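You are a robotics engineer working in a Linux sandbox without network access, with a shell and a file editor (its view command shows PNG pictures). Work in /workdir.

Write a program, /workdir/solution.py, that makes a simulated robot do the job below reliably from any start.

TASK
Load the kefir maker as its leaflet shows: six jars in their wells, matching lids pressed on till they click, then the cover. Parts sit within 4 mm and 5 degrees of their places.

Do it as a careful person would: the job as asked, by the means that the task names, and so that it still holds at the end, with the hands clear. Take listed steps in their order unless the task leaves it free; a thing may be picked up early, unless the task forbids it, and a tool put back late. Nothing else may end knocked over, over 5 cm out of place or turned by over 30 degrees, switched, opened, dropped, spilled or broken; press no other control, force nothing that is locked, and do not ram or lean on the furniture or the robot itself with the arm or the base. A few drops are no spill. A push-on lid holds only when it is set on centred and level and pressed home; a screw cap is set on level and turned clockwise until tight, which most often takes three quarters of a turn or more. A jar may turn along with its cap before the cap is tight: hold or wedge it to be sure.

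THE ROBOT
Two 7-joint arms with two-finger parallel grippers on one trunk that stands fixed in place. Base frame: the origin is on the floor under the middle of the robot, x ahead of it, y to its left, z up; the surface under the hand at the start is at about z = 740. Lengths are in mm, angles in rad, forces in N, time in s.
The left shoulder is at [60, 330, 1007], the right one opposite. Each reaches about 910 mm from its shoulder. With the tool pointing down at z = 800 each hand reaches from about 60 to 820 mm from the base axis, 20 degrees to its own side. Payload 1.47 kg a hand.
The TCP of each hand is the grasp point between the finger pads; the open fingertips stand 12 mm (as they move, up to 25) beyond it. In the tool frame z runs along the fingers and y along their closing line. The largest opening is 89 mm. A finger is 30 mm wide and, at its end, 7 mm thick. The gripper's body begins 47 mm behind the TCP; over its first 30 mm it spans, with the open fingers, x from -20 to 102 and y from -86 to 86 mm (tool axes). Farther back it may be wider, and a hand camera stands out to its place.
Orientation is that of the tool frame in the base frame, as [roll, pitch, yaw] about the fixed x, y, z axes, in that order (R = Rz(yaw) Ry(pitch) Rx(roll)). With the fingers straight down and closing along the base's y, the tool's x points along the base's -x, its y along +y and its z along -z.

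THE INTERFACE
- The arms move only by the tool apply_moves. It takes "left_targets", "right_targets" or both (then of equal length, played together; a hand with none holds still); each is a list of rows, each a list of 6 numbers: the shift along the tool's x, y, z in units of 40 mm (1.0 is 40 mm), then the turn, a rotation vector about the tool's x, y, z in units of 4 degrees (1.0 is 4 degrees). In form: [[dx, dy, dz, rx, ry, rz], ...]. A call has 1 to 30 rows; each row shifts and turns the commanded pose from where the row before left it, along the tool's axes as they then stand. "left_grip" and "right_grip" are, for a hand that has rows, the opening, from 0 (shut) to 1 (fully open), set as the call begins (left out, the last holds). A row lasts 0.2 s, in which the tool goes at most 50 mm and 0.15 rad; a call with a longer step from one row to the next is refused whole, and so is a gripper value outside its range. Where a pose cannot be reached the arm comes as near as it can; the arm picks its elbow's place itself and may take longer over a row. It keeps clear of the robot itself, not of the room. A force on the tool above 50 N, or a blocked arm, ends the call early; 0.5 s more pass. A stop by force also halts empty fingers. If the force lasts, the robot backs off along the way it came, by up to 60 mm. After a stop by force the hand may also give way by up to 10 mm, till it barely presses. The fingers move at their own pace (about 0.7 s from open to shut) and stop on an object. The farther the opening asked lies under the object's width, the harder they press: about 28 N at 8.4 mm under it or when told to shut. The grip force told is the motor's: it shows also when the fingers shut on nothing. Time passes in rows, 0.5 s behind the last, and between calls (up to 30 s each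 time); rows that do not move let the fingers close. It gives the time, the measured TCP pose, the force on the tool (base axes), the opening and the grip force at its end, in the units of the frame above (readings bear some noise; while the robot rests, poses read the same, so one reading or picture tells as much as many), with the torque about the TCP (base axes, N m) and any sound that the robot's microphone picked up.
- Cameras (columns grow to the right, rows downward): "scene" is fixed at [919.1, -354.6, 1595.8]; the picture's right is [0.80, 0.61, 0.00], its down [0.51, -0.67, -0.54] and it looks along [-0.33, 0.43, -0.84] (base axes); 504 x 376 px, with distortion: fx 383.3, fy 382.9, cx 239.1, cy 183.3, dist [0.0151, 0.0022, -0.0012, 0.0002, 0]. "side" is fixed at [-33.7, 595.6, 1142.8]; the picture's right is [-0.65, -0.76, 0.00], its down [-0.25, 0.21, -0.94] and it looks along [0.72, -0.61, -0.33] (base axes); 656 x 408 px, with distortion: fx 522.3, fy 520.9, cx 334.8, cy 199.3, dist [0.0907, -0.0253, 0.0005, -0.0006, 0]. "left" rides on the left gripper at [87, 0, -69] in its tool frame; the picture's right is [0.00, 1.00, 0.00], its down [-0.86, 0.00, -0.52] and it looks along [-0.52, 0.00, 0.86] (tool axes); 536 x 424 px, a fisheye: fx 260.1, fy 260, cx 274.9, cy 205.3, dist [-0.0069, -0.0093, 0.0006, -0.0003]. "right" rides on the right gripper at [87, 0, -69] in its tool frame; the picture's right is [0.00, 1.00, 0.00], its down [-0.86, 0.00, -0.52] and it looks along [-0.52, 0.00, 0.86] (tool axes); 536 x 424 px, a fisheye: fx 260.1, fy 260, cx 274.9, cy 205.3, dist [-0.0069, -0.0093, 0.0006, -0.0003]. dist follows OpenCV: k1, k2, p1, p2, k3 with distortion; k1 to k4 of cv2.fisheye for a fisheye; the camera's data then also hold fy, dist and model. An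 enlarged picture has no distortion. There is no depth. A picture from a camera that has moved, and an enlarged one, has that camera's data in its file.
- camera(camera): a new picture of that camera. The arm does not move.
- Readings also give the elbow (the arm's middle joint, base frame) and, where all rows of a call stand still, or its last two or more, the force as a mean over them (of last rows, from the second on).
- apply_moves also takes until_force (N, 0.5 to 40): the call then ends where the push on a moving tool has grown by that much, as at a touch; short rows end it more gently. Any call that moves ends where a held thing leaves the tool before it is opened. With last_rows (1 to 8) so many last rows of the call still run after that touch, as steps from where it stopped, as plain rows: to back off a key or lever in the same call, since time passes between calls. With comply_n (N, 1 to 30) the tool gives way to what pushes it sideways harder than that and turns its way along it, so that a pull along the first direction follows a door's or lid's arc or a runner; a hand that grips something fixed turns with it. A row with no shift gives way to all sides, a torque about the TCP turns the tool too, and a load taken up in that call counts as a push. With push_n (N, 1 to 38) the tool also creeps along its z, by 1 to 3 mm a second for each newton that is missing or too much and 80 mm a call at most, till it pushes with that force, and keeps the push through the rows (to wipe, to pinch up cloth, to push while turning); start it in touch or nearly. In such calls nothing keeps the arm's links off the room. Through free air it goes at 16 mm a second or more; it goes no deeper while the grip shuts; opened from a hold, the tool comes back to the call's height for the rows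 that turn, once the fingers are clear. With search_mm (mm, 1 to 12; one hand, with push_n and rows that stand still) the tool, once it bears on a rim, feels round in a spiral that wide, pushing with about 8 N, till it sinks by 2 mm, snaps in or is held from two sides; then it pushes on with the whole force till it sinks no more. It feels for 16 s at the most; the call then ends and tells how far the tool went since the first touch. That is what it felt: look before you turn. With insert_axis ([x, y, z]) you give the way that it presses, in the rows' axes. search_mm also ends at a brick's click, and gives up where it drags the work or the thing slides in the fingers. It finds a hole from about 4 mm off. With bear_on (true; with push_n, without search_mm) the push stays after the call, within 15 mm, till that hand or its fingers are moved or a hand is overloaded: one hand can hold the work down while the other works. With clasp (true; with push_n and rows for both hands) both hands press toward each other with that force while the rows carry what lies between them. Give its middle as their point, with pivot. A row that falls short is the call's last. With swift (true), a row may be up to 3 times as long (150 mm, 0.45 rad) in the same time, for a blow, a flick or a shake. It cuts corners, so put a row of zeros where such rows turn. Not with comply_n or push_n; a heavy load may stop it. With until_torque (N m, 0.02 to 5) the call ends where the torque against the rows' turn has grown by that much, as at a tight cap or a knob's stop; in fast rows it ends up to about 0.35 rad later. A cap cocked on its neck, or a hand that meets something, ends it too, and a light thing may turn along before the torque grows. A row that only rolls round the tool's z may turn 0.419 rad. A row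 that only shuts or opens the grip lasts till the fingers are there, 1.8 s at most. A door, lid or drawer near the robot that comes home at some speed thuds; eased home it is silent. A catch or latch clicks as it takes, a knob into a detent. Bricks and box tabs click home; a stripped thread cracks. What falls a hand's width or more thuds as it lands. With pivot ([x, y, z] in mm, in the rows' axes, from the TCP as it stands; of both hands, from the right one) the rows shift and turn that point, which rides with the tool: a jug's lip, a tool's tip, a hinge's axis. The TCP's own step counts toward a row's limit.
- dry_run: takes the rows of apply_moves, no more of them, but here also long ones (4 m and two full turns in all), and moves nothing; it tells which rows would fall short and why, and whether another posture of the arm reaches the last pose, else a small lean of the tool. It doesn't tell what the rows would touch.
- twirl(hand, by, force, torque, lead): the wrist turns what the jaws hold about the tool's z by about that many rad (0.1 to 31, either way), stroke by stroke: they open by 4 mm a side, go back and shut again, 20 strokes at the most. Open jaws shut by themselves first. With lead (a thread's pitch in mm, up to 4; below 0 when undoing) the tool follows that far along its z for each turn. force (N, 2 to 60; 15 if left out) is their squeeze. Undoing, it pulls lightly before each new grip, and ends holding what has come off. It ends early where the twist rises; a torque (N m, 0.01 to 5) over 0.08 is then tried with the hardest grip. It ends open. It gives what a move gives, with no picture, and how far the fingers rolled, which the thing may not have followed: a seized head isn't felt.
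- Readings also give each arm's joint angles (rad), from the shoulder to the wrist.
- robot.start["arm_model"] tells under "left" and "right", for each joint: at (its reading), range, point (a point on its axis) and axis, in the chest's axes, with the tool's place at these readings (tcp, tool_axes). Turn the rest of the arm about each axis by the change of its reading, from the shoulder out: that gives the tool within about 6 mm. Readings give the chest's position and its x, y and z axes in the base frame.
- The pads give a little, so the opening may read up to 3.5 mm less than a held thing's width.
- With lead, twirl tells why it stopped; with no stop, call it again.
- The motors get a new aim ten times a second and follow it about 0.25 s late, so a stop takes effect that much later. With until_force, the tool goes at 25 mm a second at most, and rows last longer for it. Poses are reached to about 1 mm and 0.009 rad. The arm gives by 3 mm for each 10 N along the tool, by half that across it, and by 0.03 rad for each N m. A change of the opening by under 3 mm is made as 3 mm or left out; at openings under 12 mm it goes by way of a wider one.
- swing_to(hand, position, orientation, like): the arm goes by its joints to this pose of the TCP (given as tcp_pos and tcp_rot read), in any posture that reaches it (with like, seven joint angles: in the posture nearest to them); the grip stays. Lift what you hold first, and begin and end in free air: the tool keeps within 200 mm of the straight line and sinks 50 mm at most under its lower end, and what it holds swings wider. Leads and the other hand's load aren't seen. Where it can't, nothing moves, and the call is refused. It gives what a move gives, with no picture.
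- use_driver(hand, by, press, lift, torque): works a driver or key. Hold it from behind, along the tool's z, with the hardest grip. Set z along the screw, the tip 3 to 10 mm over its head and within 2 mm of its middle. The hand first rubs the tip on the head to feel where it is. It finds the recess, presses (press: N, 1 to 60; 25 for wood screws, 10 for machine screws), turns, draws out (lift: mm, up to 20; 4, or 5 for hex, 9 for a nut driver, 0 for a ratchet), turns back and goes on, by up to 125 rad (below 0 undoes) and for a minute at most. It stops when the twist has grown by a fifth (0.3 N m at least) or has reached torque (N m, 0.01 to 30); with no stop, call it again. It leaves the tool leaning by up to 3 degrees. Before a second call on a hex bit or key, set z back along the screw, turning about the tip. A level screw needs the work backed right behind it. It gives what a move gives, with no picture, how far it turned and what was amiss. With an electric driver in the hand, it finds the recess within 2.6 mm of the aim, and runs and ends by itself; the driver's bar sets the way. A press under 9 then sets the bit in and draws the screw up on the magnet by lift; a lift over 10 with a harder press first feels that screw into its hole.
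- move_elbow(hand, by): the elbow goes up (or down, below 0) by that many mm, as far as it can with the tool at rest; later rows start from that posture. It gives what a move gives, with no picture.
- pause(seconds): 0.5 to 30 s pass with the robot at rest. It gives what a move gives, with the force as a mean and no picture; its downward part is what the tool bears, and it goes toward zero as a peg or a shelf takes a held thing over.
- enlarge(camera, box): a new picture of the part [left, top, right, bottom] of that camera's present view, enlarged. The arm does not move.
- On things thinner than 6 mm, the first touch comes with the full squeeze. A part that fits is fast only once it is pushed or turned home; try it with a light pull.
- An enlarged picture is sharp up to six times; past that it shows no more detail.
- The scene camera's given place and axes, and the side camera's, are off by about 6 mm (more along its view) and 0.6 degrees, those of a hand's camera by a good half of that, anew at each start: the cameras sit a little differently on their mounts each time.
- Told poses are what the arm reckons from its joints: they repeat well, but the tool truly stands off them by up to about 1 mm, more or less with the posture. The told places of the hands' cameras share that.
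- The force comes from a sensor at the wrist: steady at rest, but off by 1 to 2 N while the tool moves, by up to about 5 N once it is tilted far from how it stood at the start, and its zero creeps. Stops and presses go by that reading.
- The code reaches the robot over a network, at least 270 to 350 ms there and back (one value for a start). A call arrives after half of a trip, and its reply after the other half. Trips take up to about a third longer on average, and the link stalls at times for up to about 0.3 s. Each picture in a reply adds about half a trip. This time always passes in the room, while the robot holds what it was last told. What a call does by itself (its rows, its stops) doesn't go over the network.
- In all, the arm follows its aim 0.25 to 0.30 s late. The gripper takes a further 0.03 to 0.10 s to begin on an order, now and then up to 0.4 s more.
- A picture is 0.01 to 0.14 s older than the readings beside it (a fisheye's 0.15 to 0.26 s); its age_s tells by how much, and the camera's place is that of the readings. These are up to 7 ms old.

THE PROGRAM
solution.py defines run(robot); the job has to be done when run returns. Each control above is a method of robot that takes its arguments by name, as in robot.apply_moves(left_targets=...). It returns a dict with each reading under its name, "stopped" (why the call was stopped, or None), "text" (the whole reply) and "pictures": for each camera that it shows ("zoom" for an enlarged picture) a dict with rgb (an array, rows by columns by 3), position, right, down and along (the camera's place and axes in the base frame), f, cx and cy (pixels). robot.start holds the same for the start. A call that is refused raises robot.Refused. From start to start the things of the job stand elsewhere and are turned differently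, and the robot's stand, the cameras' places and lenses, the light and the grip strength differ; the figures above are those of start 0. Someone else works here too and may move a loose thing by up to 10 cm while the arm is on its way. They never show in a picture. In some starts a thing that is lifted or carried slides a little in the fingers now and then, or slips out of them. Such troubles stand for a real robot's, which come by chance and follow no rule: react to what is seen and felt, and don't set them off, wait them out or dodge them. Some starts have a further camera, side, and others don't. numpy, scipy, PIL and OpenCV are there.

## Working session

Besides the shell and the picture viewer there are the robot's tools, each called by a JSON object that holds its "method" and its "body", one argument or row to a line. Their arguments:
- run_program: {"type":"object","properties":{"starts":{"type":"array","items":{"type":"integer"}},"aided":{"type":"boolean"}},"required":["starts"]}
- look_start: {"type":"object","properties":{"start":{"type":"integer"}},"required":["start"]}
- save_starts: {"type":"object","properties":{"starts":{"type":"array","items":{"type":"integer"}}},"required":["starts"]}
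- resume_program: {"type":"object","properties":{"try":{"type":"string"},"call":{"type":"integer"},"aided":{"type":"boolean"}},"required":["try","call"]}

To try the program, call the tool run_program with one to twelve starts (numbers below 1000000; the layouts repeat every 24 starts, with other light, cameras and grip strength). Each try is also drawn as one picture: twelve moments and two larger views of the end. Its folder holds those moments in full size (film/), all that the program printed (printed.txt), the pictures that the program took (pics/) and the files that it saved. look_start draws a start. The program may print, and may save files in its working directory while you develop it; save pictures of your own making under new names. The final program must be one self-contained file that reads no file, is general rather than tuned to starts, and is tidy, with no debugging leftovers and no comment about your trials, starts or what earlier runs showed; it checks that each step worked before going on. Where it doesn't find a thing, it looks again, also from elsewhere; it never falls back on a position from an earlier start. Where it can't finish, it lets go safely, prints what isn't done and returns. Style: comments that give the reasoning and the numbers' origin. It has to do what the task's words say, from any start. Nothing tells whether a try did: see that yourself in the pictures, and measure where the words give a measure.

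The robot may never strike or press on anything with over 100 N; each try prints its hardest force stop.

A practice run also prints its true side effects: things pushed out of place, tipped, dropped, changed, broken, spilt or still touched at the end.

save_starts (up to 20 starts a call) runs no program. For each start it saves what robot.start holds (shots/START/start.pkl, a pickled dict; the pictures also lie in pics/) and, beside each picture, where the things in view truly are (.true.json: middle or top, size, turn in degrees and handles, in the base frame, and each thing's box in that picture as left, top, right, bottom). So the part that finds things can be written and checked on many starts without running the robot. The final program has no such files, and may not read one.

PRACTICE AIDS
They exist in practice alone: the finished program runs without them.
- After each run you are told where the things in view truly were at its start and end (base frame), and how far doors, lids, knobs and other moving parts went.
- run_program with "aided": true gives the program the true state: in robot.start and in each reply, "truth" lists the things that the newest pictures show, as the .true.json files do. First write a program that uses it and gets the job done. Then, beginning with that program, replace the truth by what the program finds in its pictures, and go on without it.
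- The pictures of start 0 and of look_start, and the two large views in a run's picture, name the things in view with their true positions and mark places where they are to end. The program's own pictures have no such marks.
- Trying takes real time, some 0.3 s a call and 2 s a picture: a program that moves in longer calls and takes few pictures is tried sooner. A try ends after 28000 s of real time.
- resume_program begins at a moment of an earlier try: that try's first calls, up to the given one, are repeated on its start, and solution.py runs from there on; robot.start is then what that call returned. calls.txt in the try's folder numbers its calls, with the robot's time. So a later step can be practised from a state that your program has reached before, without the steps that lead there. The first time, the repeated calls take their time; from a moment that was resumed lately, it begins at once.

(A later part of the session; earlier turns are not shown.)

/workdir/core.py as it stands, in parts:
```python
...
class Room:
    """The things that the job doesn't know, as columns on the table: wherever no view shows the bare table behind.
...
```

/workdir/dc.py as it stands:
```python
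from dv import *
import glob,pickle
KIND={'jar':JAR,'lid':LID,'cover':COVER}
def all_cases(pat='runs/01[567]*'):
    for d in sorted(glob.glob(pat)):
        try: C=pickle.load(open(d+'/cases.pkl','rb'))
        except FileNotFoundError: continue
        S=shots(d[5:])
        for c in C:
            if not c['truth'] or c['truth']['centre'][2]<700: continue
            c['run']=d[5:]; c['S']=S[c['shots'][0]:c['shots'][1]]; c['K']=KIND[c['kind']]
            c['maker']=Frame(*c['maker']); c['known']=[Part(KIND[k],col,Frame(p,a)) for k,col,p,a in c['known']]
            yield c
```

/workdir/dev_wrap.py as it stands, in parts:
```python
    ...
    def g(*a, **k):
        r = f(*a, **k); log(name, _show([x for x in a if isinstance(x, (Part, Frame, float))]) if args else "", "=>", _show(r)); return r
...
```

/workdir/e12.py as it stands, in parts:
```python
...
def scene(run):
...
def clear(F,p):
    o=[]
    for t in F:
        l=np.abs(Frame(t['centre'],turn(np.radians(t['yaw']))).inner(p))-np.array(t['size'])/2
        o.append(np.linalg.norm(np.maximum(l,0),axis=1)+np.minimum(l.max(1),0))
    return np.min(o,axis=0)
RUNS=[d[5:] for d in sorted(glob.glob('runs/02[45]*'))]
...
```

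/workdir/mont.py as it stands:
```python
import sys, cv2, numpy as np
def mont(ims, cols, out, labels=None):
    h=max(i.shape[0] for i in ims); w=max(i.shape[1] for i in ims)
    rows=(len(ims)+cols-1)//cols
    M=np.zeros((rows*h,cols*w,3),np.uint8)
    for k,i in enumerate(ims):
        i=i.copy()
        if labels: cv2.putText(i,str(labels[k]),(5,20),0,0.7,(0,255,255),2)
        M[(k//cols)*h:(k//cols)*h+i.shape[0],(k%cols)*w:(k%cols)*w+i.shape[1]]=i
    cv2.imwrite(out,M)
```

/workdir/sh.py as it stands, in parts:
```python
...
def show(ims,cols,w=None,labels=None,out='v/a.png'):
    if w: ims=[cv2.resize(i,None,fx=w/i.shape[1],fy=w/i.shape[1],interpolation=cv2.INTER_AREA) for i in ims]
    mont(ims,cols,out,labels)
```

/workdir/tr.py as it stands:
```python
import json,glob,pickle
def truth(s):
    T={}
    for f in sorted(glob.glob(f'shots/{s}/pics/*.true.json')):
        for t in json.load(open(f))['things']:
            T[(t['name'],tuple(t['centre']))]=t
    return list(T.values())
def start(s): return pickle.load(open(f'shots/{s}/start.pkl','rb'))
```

```bash
cd /workdir; cat src/b3_stray.py src/c_arm.py
```

```text
# ------------------------------------------------------------------------------------------ finding fallen parts

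class Silhouette:
    """The contour of an upright wall with a flat top and foot, for a body that may lie any way up.

    `taper` shrinks the top; `sides` are (radius, height) on a round wall.
    """

    def __init__(self, outline, taper=1.0, sides=(), tinted=False):
        self.outline, self.taper, self.tinted = outline, taper, tinted
        self.sides = np.array([(way * radius, z) for way in (-1, 1) for radius, z in sides]).reshape(-1, 2)

    def seen_from(self, eyes):
        """For each eye (in the body's frame): points on the contour, and the way outward across it."""
        edge, eyes = self.outline, eyes[:, None]
        above = eyes[..., 2] > (edge.top + edge.foot) / 2
        upper = above != (np.sum((eyes[..., :2] - edge.xy) * edge.outward, axis=-1) > 0)
        rim = np.dstack([edge.xy * np.where(upper, self.taper, 1.0)[..., None], np.where(upper, edge.top, edge.foot)])
        across = unit(np.cross(edge.along, eyes - rim)) * np.where(above, 1.0, -1.0)[..., None]
        side, radius, z = unit(np.cross(UP, eyes)), self.sides[:, :1], self.sides[:, 1:]
        return np.hstack([rim, side * radius + UP * z]), np.hstack([across, side * np.sign(radius)])

    def scores(self, views, colour, feet, axes, gap):
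        """How well the views show it in each of many poses: its colour within, an edge and another colour beyond."""
        total, count = 0.0, 0.0
        for view in views:
            camera = view.camera
            eyes = np.einsum("ni,nij->nj", camera.pos - feet, axes)
            points, outward = self.seen_from(eyes)
            to_camera = np.swapaxes(axes, 1, 2) @ camera.axes
            pixels = [view.pixel((points + way * gap * outward - eyes[:, None]) @ to_camera) for way in (-1, 1)]
            inside, outside = (sample(view.shade, places) for places in pixels)
            if self.tinted:
                worth = ramp((outside - inside)[..., 0], 0.03, 0.2)
            else:
                edge = ramp(colour_step(inside, outside), 0.05, 0.35)
                worth = likeness(inside, colour) * (0.6 * edge + 0.4 - 0.4 * likeness(outside, colour))
            shown = sample(view.clear, pixels[1])
            total, count = total + np.mean(worth * shown, axis=1), count + np.mean(shown, axis=1)
        return total / np.maximum(count, 2.0)


HOLLOW = 0.17   # seen face on, the log brightness rises toward a lid's rim by 0.3 or more inside, 0.13 or less on top

# What shows of a jar is the kefir in it, narrower in the neck. The cover is first sought by its knob alone.
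SILHOUETTES = {
    JAR: [Silhouette(Outline.ring(24.3, JAR.top_z, 3.0, count=16), JAR.top_radius / 24.3,
                     [(24.3, 7.0), (24.3, 12.0), (24.3, 30.0), (24.3, 48.0), (21.35, 60.0), (21.35, 65.0)])],
    LID: [Silhouette(Outline.ring(LID.width / 2, LID.top_z, 0.0, count=20), sides=[(27.0, 3.0), (27.0, 12.0)])],
    COVER: [Silhouette(Outline.ring(COVER.top_radius, COVER.top_z, 70.0, count=12)),
            Silhouette(Outline.box(COVER_HALF, COVER_CORNER, COVER_ROOF_Z - 3.0, 0.0, pitch=20.0), tinted=True)]}


def settle(views, kind, colour, shapes, grips, stages):
    """The best pose of a part that is near one of some places, and its score.

    Each guess climbs by random steps; the better ones go on to finer stages, given as (edge gap in mm, guesses).
    """
    random = np.random.default_rng(0)
    axes = Rotation.random(len(grips), random).as_matrix()
    if kind is COVER:       # it is too flat and wide to turn over
        axes = rotation(random.normal(size=grips.shape) * [0.3, 0.3, 0.0])
        axes = axes @ rotation(np.outer(random.random(len(grips)), UP * np.pi))

    def rate(grips, axes, gap):
        feet = grips - kind.grip_z * axes[:, :, 2]
        return np.mean([shape.scores(views, colour, feet, axes, gap) for shape in shapes], axis=0)

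    for gap, count in stages:
        scores = rate(grips, axes, gap)
        keep = np.argsort(-scores)[:count]
        grips, axes, scores = grips[keep], axes[keep], scores[keep]
        for _ in range(25):
            size = gap * random.random((len(grips), 1))
            new_grips = grips + size * random.normal(size=grips.shape)
            new_axes = rotation(size * (0.02 if kind is COVER else 0.05) * random.normal(size=grips.shape)) @ axes
            new_scores = rate(new_grips, new_axes, gap)
            up = new_scores > scores
            grips[up], axes[up], scores[up] = new_grips[up], new_axes[up], new_scores[up]
    i = np.argmax(scores)
    return Part(kind, colour, Frame(grips[i] - kind.grip_z * axes[i, :, 2], axes[i])), scores[i]


def spot_strays(views, kind, colour, maker, known):
    """Where a part that lies anyhow may be, the likelier first: among places that have its colour from all sides."""
    points = np.vstack([grid(WORK_MIDDLE, WORK_HALF, 6.0, TABLE + z) for z in np.arange(8.0, 160.0, 8.0)])
    plans = [view.plan(points) for view in views]
    seen = sum(clear for _, clear in plans)
    points = points[sum(likeness(shade, colour) * clear for shade, clear in plans) > 0.65 * np.maximum(seen, 2.0)]
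    points = points[np.min([maker_distance(maker, points)] + [part.distance(points) for part in known], axis=0) > 3.0]
    found = []
    while len(points) and len(found) < 6:
        grips = np.random.default_rng(0).choice(points, 12000)
        part, score = settle(views, kind, colour, SILHOUETTES[kind][:1], grips, [(5.0, 400), (3.0, 100), (2.0, 30)])
        found.append((score, part))
        points = points[np.linalg.norm(points - part.grip, axis=1) > 40.0]
    found.sort(key=lambda entry: -entry[0])
    return [part for score, part in found if score > 0.4 and can_lie_there(part, maker, known)]


def can_lie_there(part, maker, known):
    """A fit that floats, sinks in or swallows a known part has taken something else for the lost jar or lid."""
    points = np.vstack([part.skin(), part.grip])
    gaps = [part.bottom - TABLE, max(maker_distance(maker, points).min(), 0.0)]
    gaps += [other.distance(points).min() for other in known]
    return part.kind is COVER or abs(min(gaps)) < 12.0 and all(part.distance(other.grip) > 0 for other in known)


def hollowness(view, lid):
    """How much what should be a lid's top looks like its open side: a bright rim round a shaded wall."""
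    shade, clear = view.plan(lid.frame.outer(np.multiply.outer(np.arange(19.0, 28.1, 0.75), RING) + UP * LID.top_z))
    light = shade.mean(axis=-1)
    rises = np.max((light - np.minimum.accumulate(light)) * likeness(shade, lid.colour), axis=0)
    rises = rises[clear.min(axis=0) > 0.99]
    return np.median(rises) if len(rises) > 6 else 0.0


def right_way_up(views, lid):
    """A lid's outline is the same either way up: its top is the side that looks less hollow."""
    def doubt(side):
        facing = [view for view in views if unit(view.camera.pos - side.grip) @ side.frame.axes[:, 2] > 0.1]
        return max((hollowness(view, side) for view in facing), default=HOLLOW)

    return min(lid, lid.turned_over(), key=doubt)


def measure_stray(views, part):
    """Its pose from near views, or None if it isn't there after all."""
    grips = part.grip + 5.0 * np.random.default_rng(0).normal(size=(4000, 3))
    part, score = settle(views, part.kind, part.colour, SILHOUETTES[part.kind], grips,
                         [(4.0, 300), (2.5, 150), (1.5, 60), (1.2, 30)])
    if score < 0.5:
        return None
    if part.kind is LID:
        if part.grip[2] < TABLE + 18.0 and abs(part.frame.axes[2, 2]) > 0.9:    # a flat lid's low wall tells little
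            part = Part(LID, part.colour, Frame([*part.grip[:2], TABLE]))
        part = right_way_up(views, part)
    return part.shifted(UP * (TABLE - part.bottom)) if part.bottom < TABLE + 6.0 else part

# -------------------------------------------------------------------------------------------------------- arms

ROW_MM, ROW_RAD = 40.0, np.radians(4.0)     # the units of a row, from the interface
ROW_TURN = 0.14                             # a row may turn 0.15 rad
FOREARM = np.array(list(product(np.linspace(0.15, 0.6, 4), (-45.0, 0.0, 45.0))))    # share of its length, mm aside


def tool_axes(yaw, tilt):
    """Fingers down with the camera on the side `yaw`, then swung toward that side by `tilt` (the camera rises)."""
    x = heading(yaw)
    y = np.cross(-UP, x)
    return rotation(y * tilt) @ np.column_stack([x, y, -UP])


class Pose(Frame):
    """A pose of the tool. Its yaw is not wrapped, so a path between two poses turns the way the wrist can."""

    def __init__(self, pos, spin, tilt=0.0):
        super().__init__(pos, tool_axes(spin, tilt))
        self.spin, self.tilt = spin, tilt

    def shifted(self, by):
        return Pose(self.pos + by, self.spin, self.tilt)

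    def at_height(self, z):
        return self.shifted(UP * (z - self.pos[2]))

    def toward(self, other, share):
        return Pose(self.pos + share * (other.pos - self.pos), self.spin + share * (other.spin - self.spin),
                    self.tilt + share * (other.tilt - self.tilt))


def gripping(spot, width, spin, tilt):
    """The tool pose that grips a round part on its middle line, with the fingers' lowest corner level with a spot on it.

    That line runs through the pad's middle when the tool is upright, and ever nearer to its lowest corner as it
    tilts, where the pad covers most of it.
    """
    tip = tip_length(width)
    cos, sin = np.cos(tilt), np.sin(tilt)
    ahead = tip * sin - PAD_HALF_WIDTH * cos * tilt / np.radians(50.0)
    return Pose(spot - ahead * heading(spin) + (tip * cos + PAD_HALF_WIDTH * abs(sin)) * UP, spin, tilt)


def holding(part, spin, tilt):
    """The tool pose that holds an upright part."""
    return gripping(part.frame.outer(UP * part.kind.tip_z), part.kind.width, spin, tilt)


def pressing(spot, spin, tilt):
    """The tool pose whose fingertips, nearly shut, bear on a spot: flat if it is upright, else with their low edge."""
    corner = [-PAD_HALF_WIDTH * (tilt > 0.05), 0.0, tip_length(PRESS_OPENING)]
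    return Pose(spot - tool_axes(spin, tilt) @ corner, spin, tilt)


class Link:
    """The robot, with its latest readings and whether a lid's snap was heard."""

    def __init__(self, robot):
        self.robot = robot
        self.last = robot.start
        self.snapped = False

    def ask(self, control, **order):
        try:
            reply = getattr(self.robot, control)(**order)
        except self.robot.Refused as refusal:
            raise Trouble(f"the robot refused: {refusal}") from refusal
        self.snapped |= "snap" in str(reply.get("heard"))
        return reply

    def move(self, control, **order):
        """Returns why the move was stopped, or None."""
        self.last = self.ask(control, **order)
        return self.last["stopped"]


class Arm:
    """One arm with its gripper and camera."""

    def __init__(self, link, name):
        self.link, self.name = link, name
        self.side = 1 if name == "left" else -1
        start = link.robot.start
        joints = np.array(start["arm_model"][name]["point"])
        self.shoulder = np.array(start["chest position"]) + joints[0]
        self.span = np.linalg.norm(joints[3] - joints[0]) + np.linalg.norm(joints[4] - joints[3])
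        self.mount = self.tool.inverse() @ camera_frame(start["pictures"][name])
        self.calibrated = False
        self.aim = None
        self.take_aim_from_readings()

    def read(self, what):
        return self.link.last[f"{self.name}_{what}"]

    @property
    def tool(self):
        return Frame(self.read("tcp_pos"), Rotation.from_euler("xyz", self.read("tcp_rot")).as_matrix())

    def outward(self, pos):
        """The direction from the shoulder to a place; with the camera on that side the wrist is in mid-range."""
        return float(np.arctan2(pos[1] - self.shoulder[1], pos[0] - self.shoulder[0]))

    def pose_of(self, frame):
        """The Pose nearest to a frame; the last joint tells which way round the wrist is wound."""
        wound = self.outward(frame.pos) + self.side * self.read("joint angles")[6]
        y = frame.axes[:, 1]
        spin = wound + wrap(np.arctan2(y[0], -y[1]) - wound)
        return Pose(frame.pos, spin, float(np.arcsin(np.clip(frame.axes[2, 0], -1, 1))))

    def take_aim_from_readings(self):
        self.aim = self.tool

    @property
    def pose(self):
        return self.pose_of(self.aim)

    def slack(self, pose):
        """How far the arm is from being fully stretched or folded at a pose.

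        The forearm ends 76 mm aside of the tool's axis. With the wrist nearer than 190 mm to the upright through the
        shoulder, the elbow folds to its stop.
        """
        back = pose.outer(WRIST_MIDDLE) - self.shoulder
        along = back @ pose.axes[:, 2]
        reach = np.hypot(along, np.sqrt(max(back @ back - along ** 2, 0.0)) - 76.0)
        return min(self.span - reach, np.hypot(*back[:2]) - 190.0)

    def forearm(self, pose):
        """Points under the forearm, which hangs up to 105 mm below the line from the wrist to a half raised elbow."""
        wrist = pose.outer(WRIST_MIDDLE)
        half = (self.shoulder - wrist) / 2
        elbow = half + UP * 0.5 * np.sqrt(max(self.span ** 2 / 4 - half @ half, 0.0))
        across = heading(self.outward(wrist) + np.pi / 2)
        return FOREARM @ [elbow, across] + wrist - UP * 105.0

    def steps(self, poses, pace):
        """The frames that the rows pass on the way through the poses, easing in and out of each leg."""
        frames, here = [], self.pose
        for pose in poses:
            swing = np.hypot(pose.spin - here.spin, pose.tilt - here.tilt)
            need = max(np.linalg.norm(pose.pos - here.pos) / pace, swing / ROW_TURN)
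            shares = [1.0] if need <= 1 else [0.35, 0.7] + [1.0] * max(0, int(np.ceil(need - 2.1))) + [0.7, 0.35]
            frames += [here.toward(pose, share) for share in np.cumsum(shares) / np.sum(shares)]
            here = pose
        return frames

    def rows(self, frames):
        rows = []
        for before, after in zip([self.aim] + frames, frames):
            step = before.inverse() @ after
            rows.append([*map(float, step.pos / ROW_MM),
                         *map(float, Rotation.from_matrix(step.axes).as_rotvec() / ROW_RAD)])
        return rows

    def can_follow(self, poses):
        """Ask the robot whether the poses are in reach, one after the other."""
        frames, here = [], self.pose
        for pose in poses:
            count = 1 + int(abs(pose.spin - here.spin) / 0.8)
            frames += [here.toward(pose, (i + 1) / count) for i in range(count)]
            here = pose
        try:
            return "fall short" not in self.link.ask("dry_run", **{f"{self.name}_targets": self.rows(frames)})["text"]
        except Trouble:
            return False

    def unwind(self):
        """Swing the joints into the plain posture, elbow on top, with the tool staying where it is.

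        Left to itself the arm winds up its shoulder from move to move, till its elbow hangs low over the table.
        """
        angles = Rotation.from_matrix(self.aim.axes).as_euler("xyz")
        self.link.move("swing_to", hand=self.name, position=self.aim.pos.tolist(), orientation=angles.tolist(),
                       like=[-self.side * self.outward(self.aim.pos), 0.1, 0.0, 1.8, 0.0, 1.3, 0.0])
        self.take_aim_from_readings()

    def play(self, frames, opening=None, **options):
        """Send rows, 30 to a call; returns why they were stopped, or None."""
        if opening is not None:
            options[f"{self.name}_grip"] = float(opening / MAX_OPENING)
        for first in range(0, len(frames), 30):
            batch = frames[first:first + 30]
            stopped = self.link.move("apply_moves", **{f"{self.name}_targets": self.rows(batch)}, **options)
            if stopped:
                self.aim = self.stop_on([self.aim] + batch)
                return stopped
            self.aim = batch[-1]
        return None

    def stop_on(self, frames):
        """After a stop the commanded pose lies on the rows' line, as far along as the tool got."""
        tool = self.tool
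        if all(np.allclose(frame.axes, frames[0].axes, atol=0.01) for frame in frames):
            line = unit(frames[-1].pos - frames[0].pos)
            spot = frames[0].pos + line * (line @ (tool.pos - frames[0].pos))
            if np.linalg.norm(spot - tool.pos) < 2.5:
                return Frame(spot, frames[-1].axes)
        return tool

    def move(self, *poses, pace=40.0, opening=None):
        """Go through free air; a last row at rest lets the arm settle before it is read."""
        for way in (poses, poses[-1:]):
            frames = self.steps(way, pace)
            stopped = self.play(frames + frames[-1:], opening)
            if stopped:
                raise Trouble(f"the {self.name} arm stopped: {stopped}")
            if np.linalg.norm(self.read("contact_force")) > 15.0:
                raise Trouble(f"the {self.name} arm met something")
            miss = np.linalg.norm(self.tool.pos - self.aim.pos)
            if miss < 3.0:
                return
            self.take_aim_from_readings()
        raise Trouble(f"the {self.name} arm fell short by {miss:.0f} mm")

    def feel(self, pose, force, pace=4.0):
        """Go slowly to a pose, but stop at a touch of that force; returns whether it touched."""
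        here = self.pose
        count = max(1, int(np.ceil(np.linalg.norm(pose.pos - here.pos) / pace)))
        stopped = self.play([here.toward(pose, (i + 1) / count) for i in range(count)], until_force=force)
        if stopped and "as much as was asked" not in stopped:
            raise Trouble(f"the {self.name} arm stopped: {stopped}")
        if not stopped and np.linalg.norm(self.tool.pos - pose.pos) > 8.0:
            self.take_aim_from_readings()
            raise Trouble(f"the {self.name} arm fell short")
        return bool(stopped)

    def search(self, force, width):
        """Bear down on what is under the held part and feel round in a spiral till the part sinks in."""
        down = [float(share) for share in -UP @ self.aim.axes]
        self.play([self.aim] * 3, push_n=force, search_mm=width, insert_axis=down)
        self.take_aim_from_readings()

    def wake(self):
        """After a stop: a row at rest, which takes up a stop that is still due and brings fresh readings."""
        self.play([self.aim])

    def grip(self, opening):
        """A row that only works the grip lasts till the fingers are there."""
        self.play([self.aim], opening)

    def holds(self):
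        """The grip force shows also when the fingers have shut on nothing. No part is thinner than 15 mm."""
        return self.read("opening") > 10.0 and self.read("grasp_force") > 8.0

    def look(self):
        picture = self.link.ask("camera", camera=self.name)["pictures"][self.name]
        return View(picture, self.tool, self.mount, self.read("opening"))
```

```bash
cd /workdir; cat src/d_job.py; cat dev_wrap.py; cat e14.py; cat e12.py
```

```text
# --------------------------------------------------------------------------------------------------------- job

NADIR = np.radians(30.0)    # at this tilt the hand's camera looks straight down
SURVEY = [(400.0, 250.0), (620.0, 230.0), (500.0, 30.0)]    # for the left hand; between them they see its half
TOUCH, PUSH, SNAP = 6.0, 14.0, 26.0     # to feel, to seat a jar or the cover, and for a lid, which snaps at 20 N
MAX_ATTEMPTS = 24


class Job:
    def __init__(self, robot):
        self.link = Link(robot)
        self.arms = [Arm(self.link, name) for name in HANDS]
        self.out = list(self.arms)      # the arms that are over the table
        self.seats = [Seat(kind, colour, xy) for kind in (JAR, LID) for colour, xy in WELLS]
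        self.seats.append(Seat(COVER, "green", np.zeros(2)))
        self.maker = self.room = None
        self.loose = []
        self.in_hand = None             # the plan whose part is in the fingers
        self.failed = []                # the plans that came to nothing
        self.aside = np.zeros(3)        # each new attempt looks from other places

    @property
    def open_seats(self):
        return [seat for seat in self.seats if not seat.done]

    @property
    def seated(self):
        return [seat.part(self.maker) for seat in self.seats if seat.done]

    @property
    def planner(self):
        return Planner(self.maker, self.loose + self.seated, self.room, self.failed)

    def work(self):
        for attempt in range(MAX_ATTEMPTS):
            try:
                self.empty_hands()
                self.take_stock()
                while self.open_seats:
                    self.load_next()
                return
            except Trouble as trouble:
                print(f"Looking again, for {trouble}.")
                self.aside = 30.0 * heading(2.4 * attempt)

    # Only one arm is over the table at a time.

    def way_to(self, arm, pose):
        """Up, across and down to a pose, with empty fingers."""
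        top = max(arm.pose.pos[2], TABLE + 150.0)
        if pose.pos[2] > top:
            return [arm.pose.at_height(top), pose]
        return [arm.pose.at_height(top), pose.at_height(min(top, pose.pos[2] + 60.0)), pose]

    def park(self, arm):
        away = Pose([400.0, arm.side * 450.0, TABLE + 310.0], -arm.side * 0.3, 0.3)
        arm.move(arm.pose.at_height(max(arm.pose.pos[2], TABLE + 210.0)), away)
        self.out.remove(arm)

    def make_way(self, arm):
        for other in [other for other in self.out if other is not arm]:
            self.park(other)

    def go(self, arm, pose, opening=MAX_OPENING):
        self.make_way(arm)
        self.out = [arm]
        arm.move(*self.way_to(arm, pose), opening=opening)

    def make_ready(self, arm):
        """Begin each errand from the same posture, high over the arm's own side, where the upper arm stands upright."""
        pos = [540.0, arm.side * 280.0, TABLE + 300.0]
        if apart(arm.aim.pos, pos) > 3.0:
            self.go(arm, Pose(pos, arm.outward(pos), 0.0))
            with suppress(Trouble):
                arm.unwind()

    def look_from(self, arm, pos, spin=None, tilt=NADIR):
        """A picture from about a place, or from as near to it as the arm gets."""
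        outward = arm.outward(pos)
        pose = Pose(pos + self.aside, outward if spin is None else spin, tilt)
        poses = (pose.shifted(by * heading(outward)) for by in sorted(range(-400, 400, 10), key=abs))
        self.go(arm, next((pose for pose in poses if arm.slack(pose) > 25.0), pose))
        return arm.look()

    # Taking stock

    def take_stock(self):
        """Look over the whole table and find everything anew."""
        arms, views = sorted(self.arms, key=lambda arm: (arm not in self.out, arm.side)), {}
        for arm in arms:
            self.make_ready(arm)
            views[arm] = [self.look_from(arm, [x, arm.side * y, TABLE + 300.0], spin=0.0) for x, y in SURVEY]
        survey = [view for arm in arms for view in views[arm]]
        maker = spot_maker(survey)
        for arm in reversed(arms):
            if not arm.calibrated:
                self.calibrate(arm, views[arm], maker)
        maker = self.face_label(maker)
        if self.maker is None or apart(maker.pos, self.maker.pos) > 8.0 or abs(wrap(maker.yaw - self.maker.yaw)) > 0.1:
            self.maker = maker
        self.maker = fit_maker(survey, self.maker, self.seated, 10.0) or self.maker
        self.check_seats(survey)
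        wanted = Counter((seat.kind, seat.colour) for seat in self.open_seats)
        # A part that has balked twice doesn't stand as it seems to: it counts as fallen.
        self.loose = [part for part in find_parts(survey, self.maker, wanted)
                      if sum(apart(plan.part.grip, part.grip) < 10.0 for plan in self.failed) < 2]
        self.room = Room(survey)
        self.room.leave_out([partial(maker_distance, self.maker), *(part.distance for part in self.loose)])
        for kind, colour in wanted - Counter((part.kind, part.colour) for part in self.loose):
            self.fetch_stray(survey, kind, colour)

    def calibrate(self, arm, survey, maker):
        """Close views of the deck with the hand spun far either way fix the camera's mount, as do the far ones."""
        outward = arm.outward(maker.pos)
        close = [self.look_from(arm, maker.pos + UP * height, outward + spin, 0.0)
                 for spin, height in ((-1.8, 160.0), (0.0, 200.0), (1.8, 160.0))]
        arm.mount, arm.calibrated = fit_mount(close + survey, maker), True
        for view in survey:
            view.mount = arm.mount

    def face_label(self, maker):
        """The maker's frame with the label toward -y. Nobody turns it round, so that is looked for only once."""
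        flipped = Frame(maker.pos, maker.axes @ turn(np.pi))
        if self.maker is not None:
            return maker if abs(wrap(maker.yaw - self.maker.yaw)) < np.pi / 2 else flipped
        posts = [(arm, maker.outer([along, side * 200.0, 190.0]))
                 for arm in self.arms for side in (-1, 1) for along in (0.0, 60.0, -60.0)]
        posts.sort(key=lambda post: apart(post[1], [420.0, post[0].side * 150.0]) + 150.0 * (post[0] not in self.out))
        for arm, pos in posts[:6]:
            side = label_side([self.look_from(arm, pos - 40.0 * heading(arm.outward(pos)))], maker)
            if side:
                return maker if side < 0 else flipped
        raise Trouble("the maker's label is not to be seen")

    def check_seats(self, views):
        """A jar or the cover that was given up may have come to its place all the same."""
        for seat in self.open_seats:
            part = seat.part(self.maker)
            if seat.kind is JAR:
                seat.done = spot_top(views, part, 4.0, seat.colour)[1] > FOUND
            elif self.open_seats == [seat]:
                seat.done = seat.kind is COVER and sits(views, part)

    # What has fallen

    def fetch_stray(self, survey, kind, colour):
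        """Look for a missing part in any pose, from afar and then from four sides, and stand it up on the table."""
        known = self.loose + self.seated
        for guess in spot_strays(survey, kind, colour, self.maker, known)[:3]:
            arm = self.arms[int(guess.grip[1] < 0)]
            self.make_ready(arm)
            over, outward = np.array([*guess.grip[:2], TABLE + 195.0]), arm.outward(guess.grip)
            views = [self.look_from(arm, over + ahead * heading(outward + spin), outward + spin, tilt)
                     for spin, ahead, tilt in ((-1.6, 40.0, 0.0), (0.0, -40.0, NADIR), (0.0, -130.0, 0.8), (1.6, 40.0, 0.0))]
            part = measure_stray(views, guess)
            if part and can_lie_there(part, self.maker, known):
                self.room.leave_out([part.distance])
                self.set_aside(part)

    def set_aside(self, part):
        """Bring a part to a free spot, if a hand can. Then it has to be found anew, for it may tip or roll."""
        plan = self.choose(self.planner.rescues(self.arms, part))
        if plan is None:
            return
        arm = plan.arm
        self.failed.append(plan)
        self.go(arm, hover(plan.grasp), plan.opening)
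        self.descend(plan, leeway=6.0)
        self.take_hold(plan)
        arm.move(carried(plan.grasp, part), carried(plan.drop, plan.goal), plan.drop.shifted(UP * 20.0), pace=25.0)
        arm.feel(plan.drop.shifted(-UP * 15.0), TOUCH, pace=3.0)
        self.let_go(plan)
        raise Trouble(f"the {part} had to be set down anew")

    # Loading

    def load_next(self):
        """The leaflet's next step. Within a step (two jars of a colour, or all the lids) the order is free."""
        first = self.open_seats[0]
        step = [seat for seat in self.open_seats
                if seat.kind is first.kind and (seat.kind is LID or seat.colour == first.colour)]
        balking = []
        for colour in dict.fromkeys(seat.colour for seat in step):
            seats = [seat for seat in step if seat.colour == colour]
            parts = [part for part in self.loose if (part.kind, part.colour) == (first.kind, colour)]
            goals = [seat.part(self.maker) for seat in seats]
            plan = self.choose(self.planner.loadings(self.arms, parts, goals))
            if plan:
                return self.load(plan, seats[goals.index(plan.goal)])
            balking += parts
        for part in balking[:1]:    # it is too far off or hemmed in: shift it, or else a neighbour
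            for thing in sorted(self.loose, key=lambda thing: thing.distance(part.grip))[:3]:
                self.set_aside(thing)
        raise Trouble(f"no {first.part(self.maker)} can be brought to its place")

    def choose(self, plans):
        """The cheapest plan that the robot agrees it can follow, if any. A change of arms costs a little."""
        for plan in sorted(plans, key=lambda plan: plan.cost + 6.0 * (plan.arm not in self.out))[:MAX_PLANS]:
            self.make_ready(plan.arm)
            way = self.way_to(plan.arm, hover(plan.grasp))
            way += [plan.grasp, carried(plan.grasp, plan.part), sighting(plan.drop, plan.goal), plan.drop]
            if plan.arm.can_follow(way):
                return plan
        return None

    def load(self, plan, seat):
        self.failed.append(plan)    # till it has worked
        held = self.pick(plan)
        self.link.snapped = False
        try:
            self.place(plan, seat, held)
            if seat.kind is LID:
                self.press(plan.goal)
            seat.done = True
        finally:    # a lid may snap home already as it is set on, and then never again
            seat.done |= seat.kind is LID and self.link.snapped
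        self.failed.pop()
        self.loose.remove(plan.part)
        print(f"The {plan.part} is in place.")

    def pick(self, plan):
        """Grip an upright part; returns its frame in the tool's. It is looked for from above, and again between the
        open fingers, for someone may move it meanwhile."""
        arm = plan.arm
        self.go(arm, hover(plan.grasp), plan.opening)
        view = arm.look()
        part = measure([view], plan.part, 12.0)
        if part is None:
            raise Trouble(f"the {plan.part} is not where it was")
        if part.kind is LID and hollowness(view, part) > HOLLOW:
            raise Trouble(f"the {part} lies upside down")
        plan.grasp = holding(part, plan.grasp.spin, plan.grasp.tilt)
        if apart(plan.grasp.pos, arm.aim.pos) > 3.0:
            arm.move(hover(plan.grasp))
        self.descend(plan, leeway=0.0)
        part = measure([arm.look()], part, 5.0)
        if part is None:
            raise Trouble(f"the {plan.part} is not between the fingers")
        self.take_hold(plan)
        held = arm.tool.inverse() @ part.frame
        held.pos[1] = 0.0       # the fingers centre it
        return held

    def descend(self, plan, leeway):
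        """Lower the open fingers by feel. A touch within the leeway is the table's or the deck's."""
        arm = plan.arm
        if arm.feel(plan.grasp, TOUCH, pace=5.0):
            if arm.tool.pos[2] - plan.grasp.pos[2] >= leeway:
                raise Trouble(f"the fingers met something on their way to the {plan.part}")
            arm.move(arm.pose.shifted(UP * 1.5))

    def take_hold(self, plan):
        self.in_hand = plan
        plan.arm.grip(0.0)
        if not plan.arm.holds():
            raise Trouble(f"the grip on the {plan.part} failed")

    def sight(self, view, seat, held):
        """The seat as this view shows it. A lid goes by its jar's top, since the jar has play in its well."""
        maker = fit_maker([view], self.maker, self.seated + ([] if seat.kind is COVER else [held]), 6.0)
        if maker is None:
            raise Trouble("the maker is not where it was")
        goal = seat.part(maker)
        self.maker = Frame([*maker.pos[:2], TABLE], maker.axes)
        if goal.kind is not LID:
            return goal
        below = UP * (LID.seat_z - JAR.seat_z)
        jar = measure([view], Part(JAR, goal.colour, Frame(goal.frame.pos - below)), 4.0)
        if jar is None:
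            self.seats[self.seats.index(seat) - len(WELLS)].done = False
            raise Trouble(f"the {goal.colour} jar doesn't show in its well")
        return Part(LID, goal.colour, Frame(jar.frame.pos + below))

    def place(self, plan, seat, held):
        """Carry the part to its seat, measure both in one picture, set it in, let go and look that it is there."""
        arm, kind = plan.arm, plan.part.kind
        arm.move(carried(plan.grasp, plan.part), sighting(plan.drop, plan.goal), pace=30.0)
        view = arm.look()
        part = measure_held(view, Part(kind, plan.part.colour, view.tool @ held))
        if part is None or not arm.holds():
            raise Trouble(f"the {plan.part} is no longer well in the fingers")
        goal = self.sight(view, seat, part)
        held = view.tool.inverse() @ part.frame
        lean = np.arcsin(part.frame.axes[:, 2] @ heading(plan.drop.spin))
        askew = wrap(goal.frame.yaw - part.frame.yaw, np.pi) if kind is COVER else 0.0
        pose = Pose(plan.drop.pos, plan.drop.spin + askew, plan.drop.tilt + lean * (abs(lean) > 0.025))
        pose = pose.shifted(goal.frame.pos - (pose @ held).pos)
        arm.move(carried(pose, goal), pose.shifted(UP * (kind.entry + 6.0)), pace=25.0)
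        pose = pose.shifted((goal.frame.pos - (arm.tool @ held).pos) * [1, 1, 0])
        arm.move(pose.shifted(UP * (kind.entry + 5.0)))
        self.insert(arm, pose, goal)
        self.let_go(plan)
        if not sits([arm.look()], goal):
            raise Trouble(f"the {goal} doesn't sit right")

    def insert(self, arm, pose, goal):
        """Lower the part by feel to the pose at which it is home. If it lands on a rim, feel round for the way in."""
        def high():
            return arm.tool.pos[2] - pose.pos[2]

        if not arm.feel(pose.shifted(-UP * 14.0), TOUCH, pace=4.0):
            raise Trouble(f"the {goal} met no seat")
        if high() > 5.0:
            arm.feel(pose.shifted(-UP * 25.0), PUSH, pace=3.0)
        if high() > 5.0:
            arm.search(PUSH, 3.0)
        if high() > 5.0:
            raise Trouble(f"the {goal} doesn't go in")

    def press(self, lid):
        """Press a lid home with the fingertips on its middle. Held by its rim, it may slide before it snaps."""
        stances = [(arm, pressing(lid.top, arm.pose.spin, tilt)) for arm in self.out for tilt in TILTS]
        stances += [(arm, pressing(lid.top, arm.outward(lid.top), tilt)) for arm in self.arms for tilt in TILTS]
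        for arm, home in stances:
            above = home.shifted(UP * 20.0)
            if arm.slack(home) > 20.0 and arm.can_follow([*self.way_to(arm, above), home]):
                break
        else:
            raise Trouble(f"no hand can press the {lid}")
        self.go(arm, home.shifted(UP * 8.0), PRESS_OPENING)
        for force in (SNAP, SNAP + 10.0):
            arm.feel(arm.pose.shifted(-UP * 40.0), force, pace=3.0)
            if self.link.snapped:
                break
        arm.move(home.shifted(UP * 40.0), pace=25.0)
        if not self.link.snapped:
            raise Trouble(f"the {lid} did not click")

    def let_go(self, plan):
        plan.arm.grip(plan.opening)
        self.in_hand = None
        plan.arm.move(hover(plan.arm.pose).shifted(UP * 20.0), pace=25.0)

    def empty_hands(self):
        """Set a held part back where it was taken, and draw the open fingers straight up."""
        for arm in self.out:
            arm.wake()
            plan = self.in_hand
            if plan and plan.arm is arm and arm.holds():
                above = carried(plan.grasp, plan.part).shifted(UP * 15.0)
                with suppress(Trouble):
                    arm.move(arm.pose.at_height(max(above.pos[2], arm.pose.pos[2])), above, pace=25.0)
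                arm.feel(arm.pose.at_height(plan.grasp.pos[2] - 8.0), TOUCH, pace=5.0)
                self.let_go(plan)
            arm.move(arm.pose.at_height(max(arm.pose.pos[2], TABLE + 170.0)), pace=25.0)
        self.in_hand = None

    def finish(self):
        """Leave the hands empty and clear, and say what is left undone."""
        try:
            self.empty_hands()
            for arm in list(self.out):
                self.park(arm)
        except Trouble as trouble:
            print(f"The hands may not be clear, for {trouble}.")
        undone = [f"{seat.colour} {seat.kind.name}" for seat in self.open_seats]
        print("Not in place: " + ", ".join(undone) if undone else "The kefir maker is loaded and covered.")


def run(robot):
    job = Job(robot)
    try:
        job.work()
    finally:
        job.finish()


# ======================================================================================= development only
import pickle, re, sys, traceback
np.set_printoptions(precision=1, suppress=True, linewidth=200)
_shots, _log, _link, _brief = [], open("log.txt", "w"), [], []
_print = print
def log(*a):
    _print("%6.1f" % (_link[0].last["time"] if _link else 0), *a, file=_log, flush=True)
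def print(*a):
    log("**", *a)
    if ("in place." not in a[0] and "clicked." not in a[0]) or "Not" in a[0]: _brief.append("%d:%s" % (_link[0].last["time"], re.sub(r"the (left|right) arm stopped: stopped in row \d+ \(\w+ hand\): ", "", a[0].replace("Looking again, for ", "")).replace("the ", "")[:44]))
def _show(x):
    if isinstance(x, Part): return "%s%s%s" % (x, x.frame.pos, " lean %.1f" % np.degrees(x.frame.lean) if x.frame.lean > .01 else "")
    if isinstance(x, Pose): return "P%s/%.0f/%.0f" % (x.pos, np.degrees(x.spin), np.degrees(x.tilt))
    if isinstance(x, Frame): return "F%s/%.1f" % (x.pos, np.degrees(x.yaw))
    if isinstance(x, Plan): return "plan %.0f %s %s %s -> %s %s" % (x.cost, x.arm.name, _show(x.part), _show(x.grasp), _show(x.goal), _show(x.drop))
    if isinstance(x, (list, tuple)): return "[" + ", ".join(map(_show, x)) + "]"
    if isinstance(x, (float, np.floating)): return "%.2f" % x
    if isinstance(x, (View, Job, Arm, Fit)): return "."
    return str(x)
def _trace(owner, name, args=True):
    f = owner[name] if isinstance(owner, dict) else getattr(owner, name)
    def g(*a, **k):
        r = f(*a, **k); log(name, _show([x for x in a if isinstance(x, (Part, Frame, float))]) if args else "", "=>", _show(r)); return r
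    if isinstance(owner, dict): owner[name] = g
    else: setattr(owner, name, g)
for _n in ("measure", "measure_held", "fit_maker", "label_side", "find_parts", "spot_maker", "spot_strays", "measure_stray"): _trace(globals(), _n)
_trace(Job, "choose", False); _trace(Job, "sight")
_look = Arm.look
def _look2(self):
    r = self.link.ask("camera", camera=self.name); p = r["pictures"][self.name]
    tag = sys._getframe(1).f_code.co_name
    if tag == "look_from": tag = sys._getframe(2).f_code.co_name
    if tag == "<listcomp>": tag = sys._getframe(3).f_code.co_name
    _shots.append(dict(tag=tag, hand=self.name, picture=p, pos=self.tool.pos, axes=self.tool.axes, mpos=self.mount.pos, maxes=self.mount.axes, opening=self.read("opening"), truth=r.get("truth"), time=self.link.last["time"]))
    log("shot", len(_shots) - 1, tag)
    return View(p, self.tool, self.mount, self.read("opening"))
Arm.look = _look2
_apply = Link.move
_low = [9999.0]
def _apply2(self, control, **k):
    if not _link: _link.append(self)
    r = _apply(self, control, **k); h = "left" if "left_targets" in k else "right"; l = self.last
    if control != "apply_moves": return r
    _low[0] = min(_low[0], l[h + "_elbow"][2])
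    if l[h + "_elbow"][2] < 1080: log("LOW ELBOW", h, l[h + "_elbow"], l[h + "_tcp_pos"], np.degrees(l[h + "_joint angles"]))
    if r or l.get("heard") or len(k) > 1 and set(k) - {h + "_targets"} != {h + "_grip"} or k.get(h + "_grip") == 0:
        log("   ", h[0], {a: b for a, b in k.items() if "targets" not in a and a != "insert_axis"}, np.array(l[h + "_tcp_pos"]), "F", l[h + "_contact_force"], "op", l[h + "_opening"], l[h + "_grasp_force"], l.get("heard", ""), (r or "")[:200].replace("\n", " "))
    return r
Link.move = _apply2
_can = Arm.can_follow
def _can2(self, poses):
    r = _can(self, poses)
    if not r: log("cannot", self.name, _show(poses[-4:][0]), _show(poses[-1]))
    return r
Arm.can_follow = _can2
_insert = Job.insert
def _insert2(self, arm, pose, goal):
    log("insert", _show(pose)); _insert(self, arm, pose, goal); log("inserted", arm.tool.pos - pose.pos)
Job.insert = _insert2
_run = run
def run(robot):
    try:
        _run(robot)
    except Exception:
        log(traceback.format_exc()); _brief.append("CRASH " + traceback.format_exc()[-300:])
    finally:
        pickle.dump(_shots, open("shots.pkl", "wb")); _print(" | ".join(_brief)[-700:], "| elbow %d" % _low[0])
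from e12 import *
import pickle
def job(run):
    V,maker,parts,F=scene(run); t0=time.time(); room=Room(V); room.leave_out([partial(maker_distance,maker)]+[p.distance for p in parts]); t1=time.time()
    seats=[Seat(k,c,xy) for k in (JAR,LID) for c,xy in WELLS]; out=[]
    class Fake:
        def gap(self,p): return np.full(len(p),np.inf)
    for K in (JAR,LID,COVER):
        loose=[p for p in parts if [JAR,LID,COVER].index(p.kind)>=[JAR,LID,COVER].index(K)]
        seated=[x.part(maker) for x in seats if x.kind is JAR or K is COVER]
        goals=([x.part(maker) for x in seats if x.kind is K] or [Seat(COVER,'g',np.zeros(2)).part(maker)])[2:3] or [Seat(COVER,'g',np.zeros(2)).part(maker)]
        for p in loose:
            if p.kind is K:
                o=[]
                for rm in (Fake(),room):
                    pl=cheapest(Planner(maker,loose+seated,rm,[]).loadings(arms,[p],goals))[0]
                    pts=pl.grasp.outer(gripper_points(pl.opening))
                    o.append((pl.cost,np.degrees(pl.grasp.tilt),clear(F,pts).min(),np.degrees(pl.grasp.spin)))
                if abs(o[0][0]-o[1][0])>2 or o[1][2]<20: out.append('%s(%d,%d) c%d t%d s%d gap%d -> c%d t%d s%d gap%d'%(K.name,*p.top[:2],o[0][0],o[0][1],o[0][3],o[0][2],o[1][0],o[1][1],o[1][3],o[1][2]))
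    return '%s %.1fs '%(run,t1-t0)+' | '.join(out)
if __name__=='__main__':
    from multiprocessing import Pool
    with Pool(4) as P:
        for s in P.imap(job,RUNS): print(s,flush=True)
from dv import *
from tr import start
import glob,sys
class R: pass
r=R(); r.start=start(0); link=Link(r); arms=[Arm(link,n) for n in HANDS]
def scene(run):
    S=shots(run); sv=[s for s in S if s['tag']=='take_stock'][:6]
    mounts={h:[s for s in S if s['hand']==h][-1] for h in HANDS}
    V=[view(s,Frame(mounts[s['hand']]['mpos'],mounts[s['hand']]['maxes'])) for s in sv]
    T=things(sv); F=[t for t in things(S[:40]) if 'kefir' not in t['name'] or 'leaflet' in t['name']]
    mk=[t for t in T if t['name']=='kefir maker'][0]; maker=tframe(mk); parts=[]
    for t in T:
        K=JAR if t['name'].endswith('kefir jar') else LID if t['name']=='kefir jar lid' else COVER if t['name']=='kefir maker cover' else None
        if K: parts.append(Part(K,'x',tframe(t)))
    return V,maker,parts,F
def clear(F,p):
    o=[]
    for t in F:
        l=np.abs(Frame(t['centre'],turn(np.radians(t['yaw']))).inner(p))-np.array(t['size'])/2
        o.append(np.linalg.norm(np.maximum(l,0),axis=1)+np.minimum(l.max(1),0))
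    return np.min(o,axis=0)
RUNS=[d[5:] for d in sorted(glob.glob('runs/02[45]*'))]
if __name__=='__main__':
    rows=[]
    for run in RUNS:
        V,maker,parts,F=scene(run); room=Room(V); P=Planner(maker,parts,room,[])
        if run==RUNS[0]: print([(t['name'],t['centre'],t['size']) for t in F])
        for p in parts:
            arm=arms[int(p.top[1]<0)]
            for tilt in (0,.35,.66,.87,1.05,-.5):
                for spin in SPINS[::2]:
                    pose=holding(p,spin,tilt)
                    if P.strain(arm,p,pose,p.kind.opening,pose)==np.inf: continue
                    pts=np.vstack([pose.outer(gripper_points(p.kind.opening)),arm.forearm(pose)])
                    low=pts[:,2]<TABLE+130; un=~room.empty(pts)&low
                    flat=pts*[1,1,0]+UP*(TABLE+8)
                    gap=np.min([maker_distance(maker,flat)]+[q.distance(flat) for q in parts],axis=0)
                    c=clear(F,pts); n=220
                    rows.append([tilt,c[:n].min(),c[n:].min(),un[:n].sum(),un[n:].sum(),(un&(gap>12))[:n].sum(),(un&(gap>12))[n:].sum(),60*un.sum()/low.sum(),*p.top[:2],RUNS.index(run),np.degrees(spin)])
    R_=np.array(rows); np.save('/tmp/rows.npy',R_); print(len(R_),len(gripper_points(62.)))
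    for name,ci,cols in (('fingers',1,(3,5)),('body',2,(4,6))):
        for lo,hi in ((-99,0),(0,10),(10,25),(25,60),(60,999)):
            m=(R_[:,ci]>=lo)&(R_[:,ci]<hi)
            if m.any(): print(name,lo,hi,m.sum(),*[np.percentile(R_[m,c],[0,10,50,90,99,100]).round() for c in cols],'old',np.percentile(R_[m,7],[10,50,90]).round(1))
```

```bash
cd /workdir; cat e13.py; cat e7.py; cat dv.py; ls runs | tail -30
```

```text
from e12 import *
ims=[];lab=[]
for run in RUNS[:1]+RUNS[3:4]+RUNS[9:10]:
    V,maker,parts,F=scene(run); room=Room(V)
    for z in (10,50,90,120):
        g=grid(WORK_MIDDLE,(450,560),3.0,TABLE+z); e=room.empty(g)
        im=np.dstack([np.uint8(e*150+50)]*3); fl=g.reshape(-1,3)*[1,1,0]+UP*(TABLE+8)
        gap=np.min([maker_distance(maker,fl)]+[q.distance(fl) for q in parts],axis=0).reshape(e.shape)
        im[gap<0,1]+=50; im[clear(F,g.reshape(-1,3)).reshape(e.shape)<0]=(0,0,255)
        ims.append(np.ascontiguousarray(im[::-1,::-1])); lab.append('%s z%d'%(run[4:],z))
show(ims,4,labels=lab)
from dc import *
from tr import start
import sys
class R: pass
r=R(); r.start=start(0); link=Link(r); arms=[Arm(link,n) for n in HANDS]
sel=[int(a) for a in sys.argv[1:]]
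D=np.degrees
for n,c in enumerate(all_cases()):
    if sel and n not in sel: continue
    t=c['truth']; K=c['K']; V=[view(s) for s in c['S']]; cen=np.array(t['centre'])
    t0=time.time(); C=spot_strays(V[1:7],K,c['colour'],c['maker'],c['known'])
    C.sort(key=lambda p:apart(p.grip,cen)); q=measure_stray(V[7:],C[0]); t1=time.time()
    P=Planner(c['maker'],c['known'],Room(V[1:7]),[]); pl=cheapest(P.rescues(arms,q),99)
    s='%d %s %d cands %d lean %.0f z %.0f | %d plans %.0fs'%(n,c['kind'],t['tilt'],len(C),D(q.frame.lean),q.bottom-TABLE,len(pl),time.time()-t1)
    if pl:
        p=pl[0]; s+=' | %.0f %s op %.0f %.0f/%.0f -> %s %.0f/%.0f lean %.0f'%(p.cost,p.arm.name[0],p.opening,D(p.grasp.spin),D(p.grasp.tilt),p.goal.grip[:2].round(),D(p.drop.spin),D(p.drop.tilt),D(p.goal.frame.lean))
    else: s+=' spots %d'%len(P.free_spots(q))
    print(s,flush=True)
from core import *
from sh import *
import time
np.set_printoptions(precision=2,suppress=True,linewidth=190)
def view(s,mount=None): return View(s['picture'],Frame(s['pos'],s['axes']),mount or Frame(s['mpos'],s['maxes']),s['opening'])
def tframe(t): return Frame(t['centre'][:2]+[t['foot_top_z'][0]],turn(np.radians(t['yaw'])))
def things(S):
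    T={}
    for s in S:
        for t in s['truth'] or []: T[(t['name'],tuple(t['centre']))]=t
    return list(T.values())
def draw(v,fit=None,pts=None,k=2,box=None,mask=False):
    im=v.lens['rgb'][:,:,::-1].copy()
    if mask: im[v.clear<.5]=im[v.clear<.5]//2+np.uint8([100,0,0])
    im=cv2.resize(im,None,fx=k,fy=k,interpolation=cv2.INTER_CUBIC)
    P=lambda p:tuple(int(x) for x in np.round(((p+.5)*k-.5)*16))
    if fit is not None:
        for m in getattr(fit,'marks',[]):
            if m[0] is v:
                for e,t in zip(m[2],m[4]): cv2.circle(im,P(e),16,(0,int(255*t),255-int(255*t)),-1,cv2.LINE_AA,4)
    if pts is not None:
        for p in v.project(pts): cv2.circle(im,P(p),12,(255,0,0),-1,cv2.LINE_AA,4)
    if box is not None:
        c,h=box; c=np.clip(c,h,np.array(v.clear.shape[::-1])-h); im=im[int((c[1]-h)*k):int((c[1]-h)*k)+int(2*h*k),int((c[0]-h)*k):int((c[0]-h)*k)+int(2*h*k)]
    return im
_pix=View.pixel; _clr=View.clear_of_gripper
def _pixel(self,P):
    if self.lens.get('model')=='fisheye': return _pix(self,P)
    l=self.lens; return np.stack([l['cx']+l['f']*P[...,0]/P[...,2],l['cy']+l['f']*P[...,1]/P[...,2]],-1)
def _clear(self,o):
    if self.lens.get('model')=='fisheye': return _clr(self,o)
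    return cv2.erode(np.ones(self.rgb.shape[:2],np.uint8),np.ones((9,9),np.uint8),borderValue=0).astype(np.float32)
View.pixel=_pixel; View.clear_of_gripper=_clear
019_start49
019_start50
019_start51
019_start52
019_start53
019_start54
019_start55
020_start51
021_start51
022_start24
022_start25
022_start26
023_start25
023_start26
023_start27
023_start28
024_start25
024_start27
024_start29
024_start30
024_start31
024_start32
025_start25
025_start29
025_start33
025_start34
025_start35
025_start36
025_start37
025_start38
```

```bash
cd /workdir; cat sh.py; cat > e13.py <<'E'
from e12 import *
ims=[];lab=[]
for run in RUNS[:1]+RUNS[2:3]+RUNS[3:5]+RUNS[8:14]:
    V,maker,parts,F=scene(run); room=Room(V)
    h=room.filled.sum(0); g=room.points[0]
    im=np.dstack([np.uint8(220-h*28)]*3)
    im[clear(F,g.reshape(-1,3)).reshape(h.shape)<0,2]=255
    ims.append(np.ascontiguousarray(im[::-1,::-1])); lab.append('%s'%(run[4:]))
show(ims,5,labels=lab)
E
python3 e13.py
```

```text
import pickle,cv2,numpy as np
from mont import mont
def shots(run): return pickle.load(open(f'runs/{run}/shots.pkl','rb'))
def bgr(s): return s['picture']['rgb'][:,:,::-1].copy()
def show(ims,cols,w=None,labels=None,out='v/a.png'):
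    if w: ims=[cv2.resize(i,None,fx=w/i.shape[1],fy=w/i.shape[1],interpolation=cv2.INTER_AREA) for i in ims]
    mont(ims,cols,out,labels)
```

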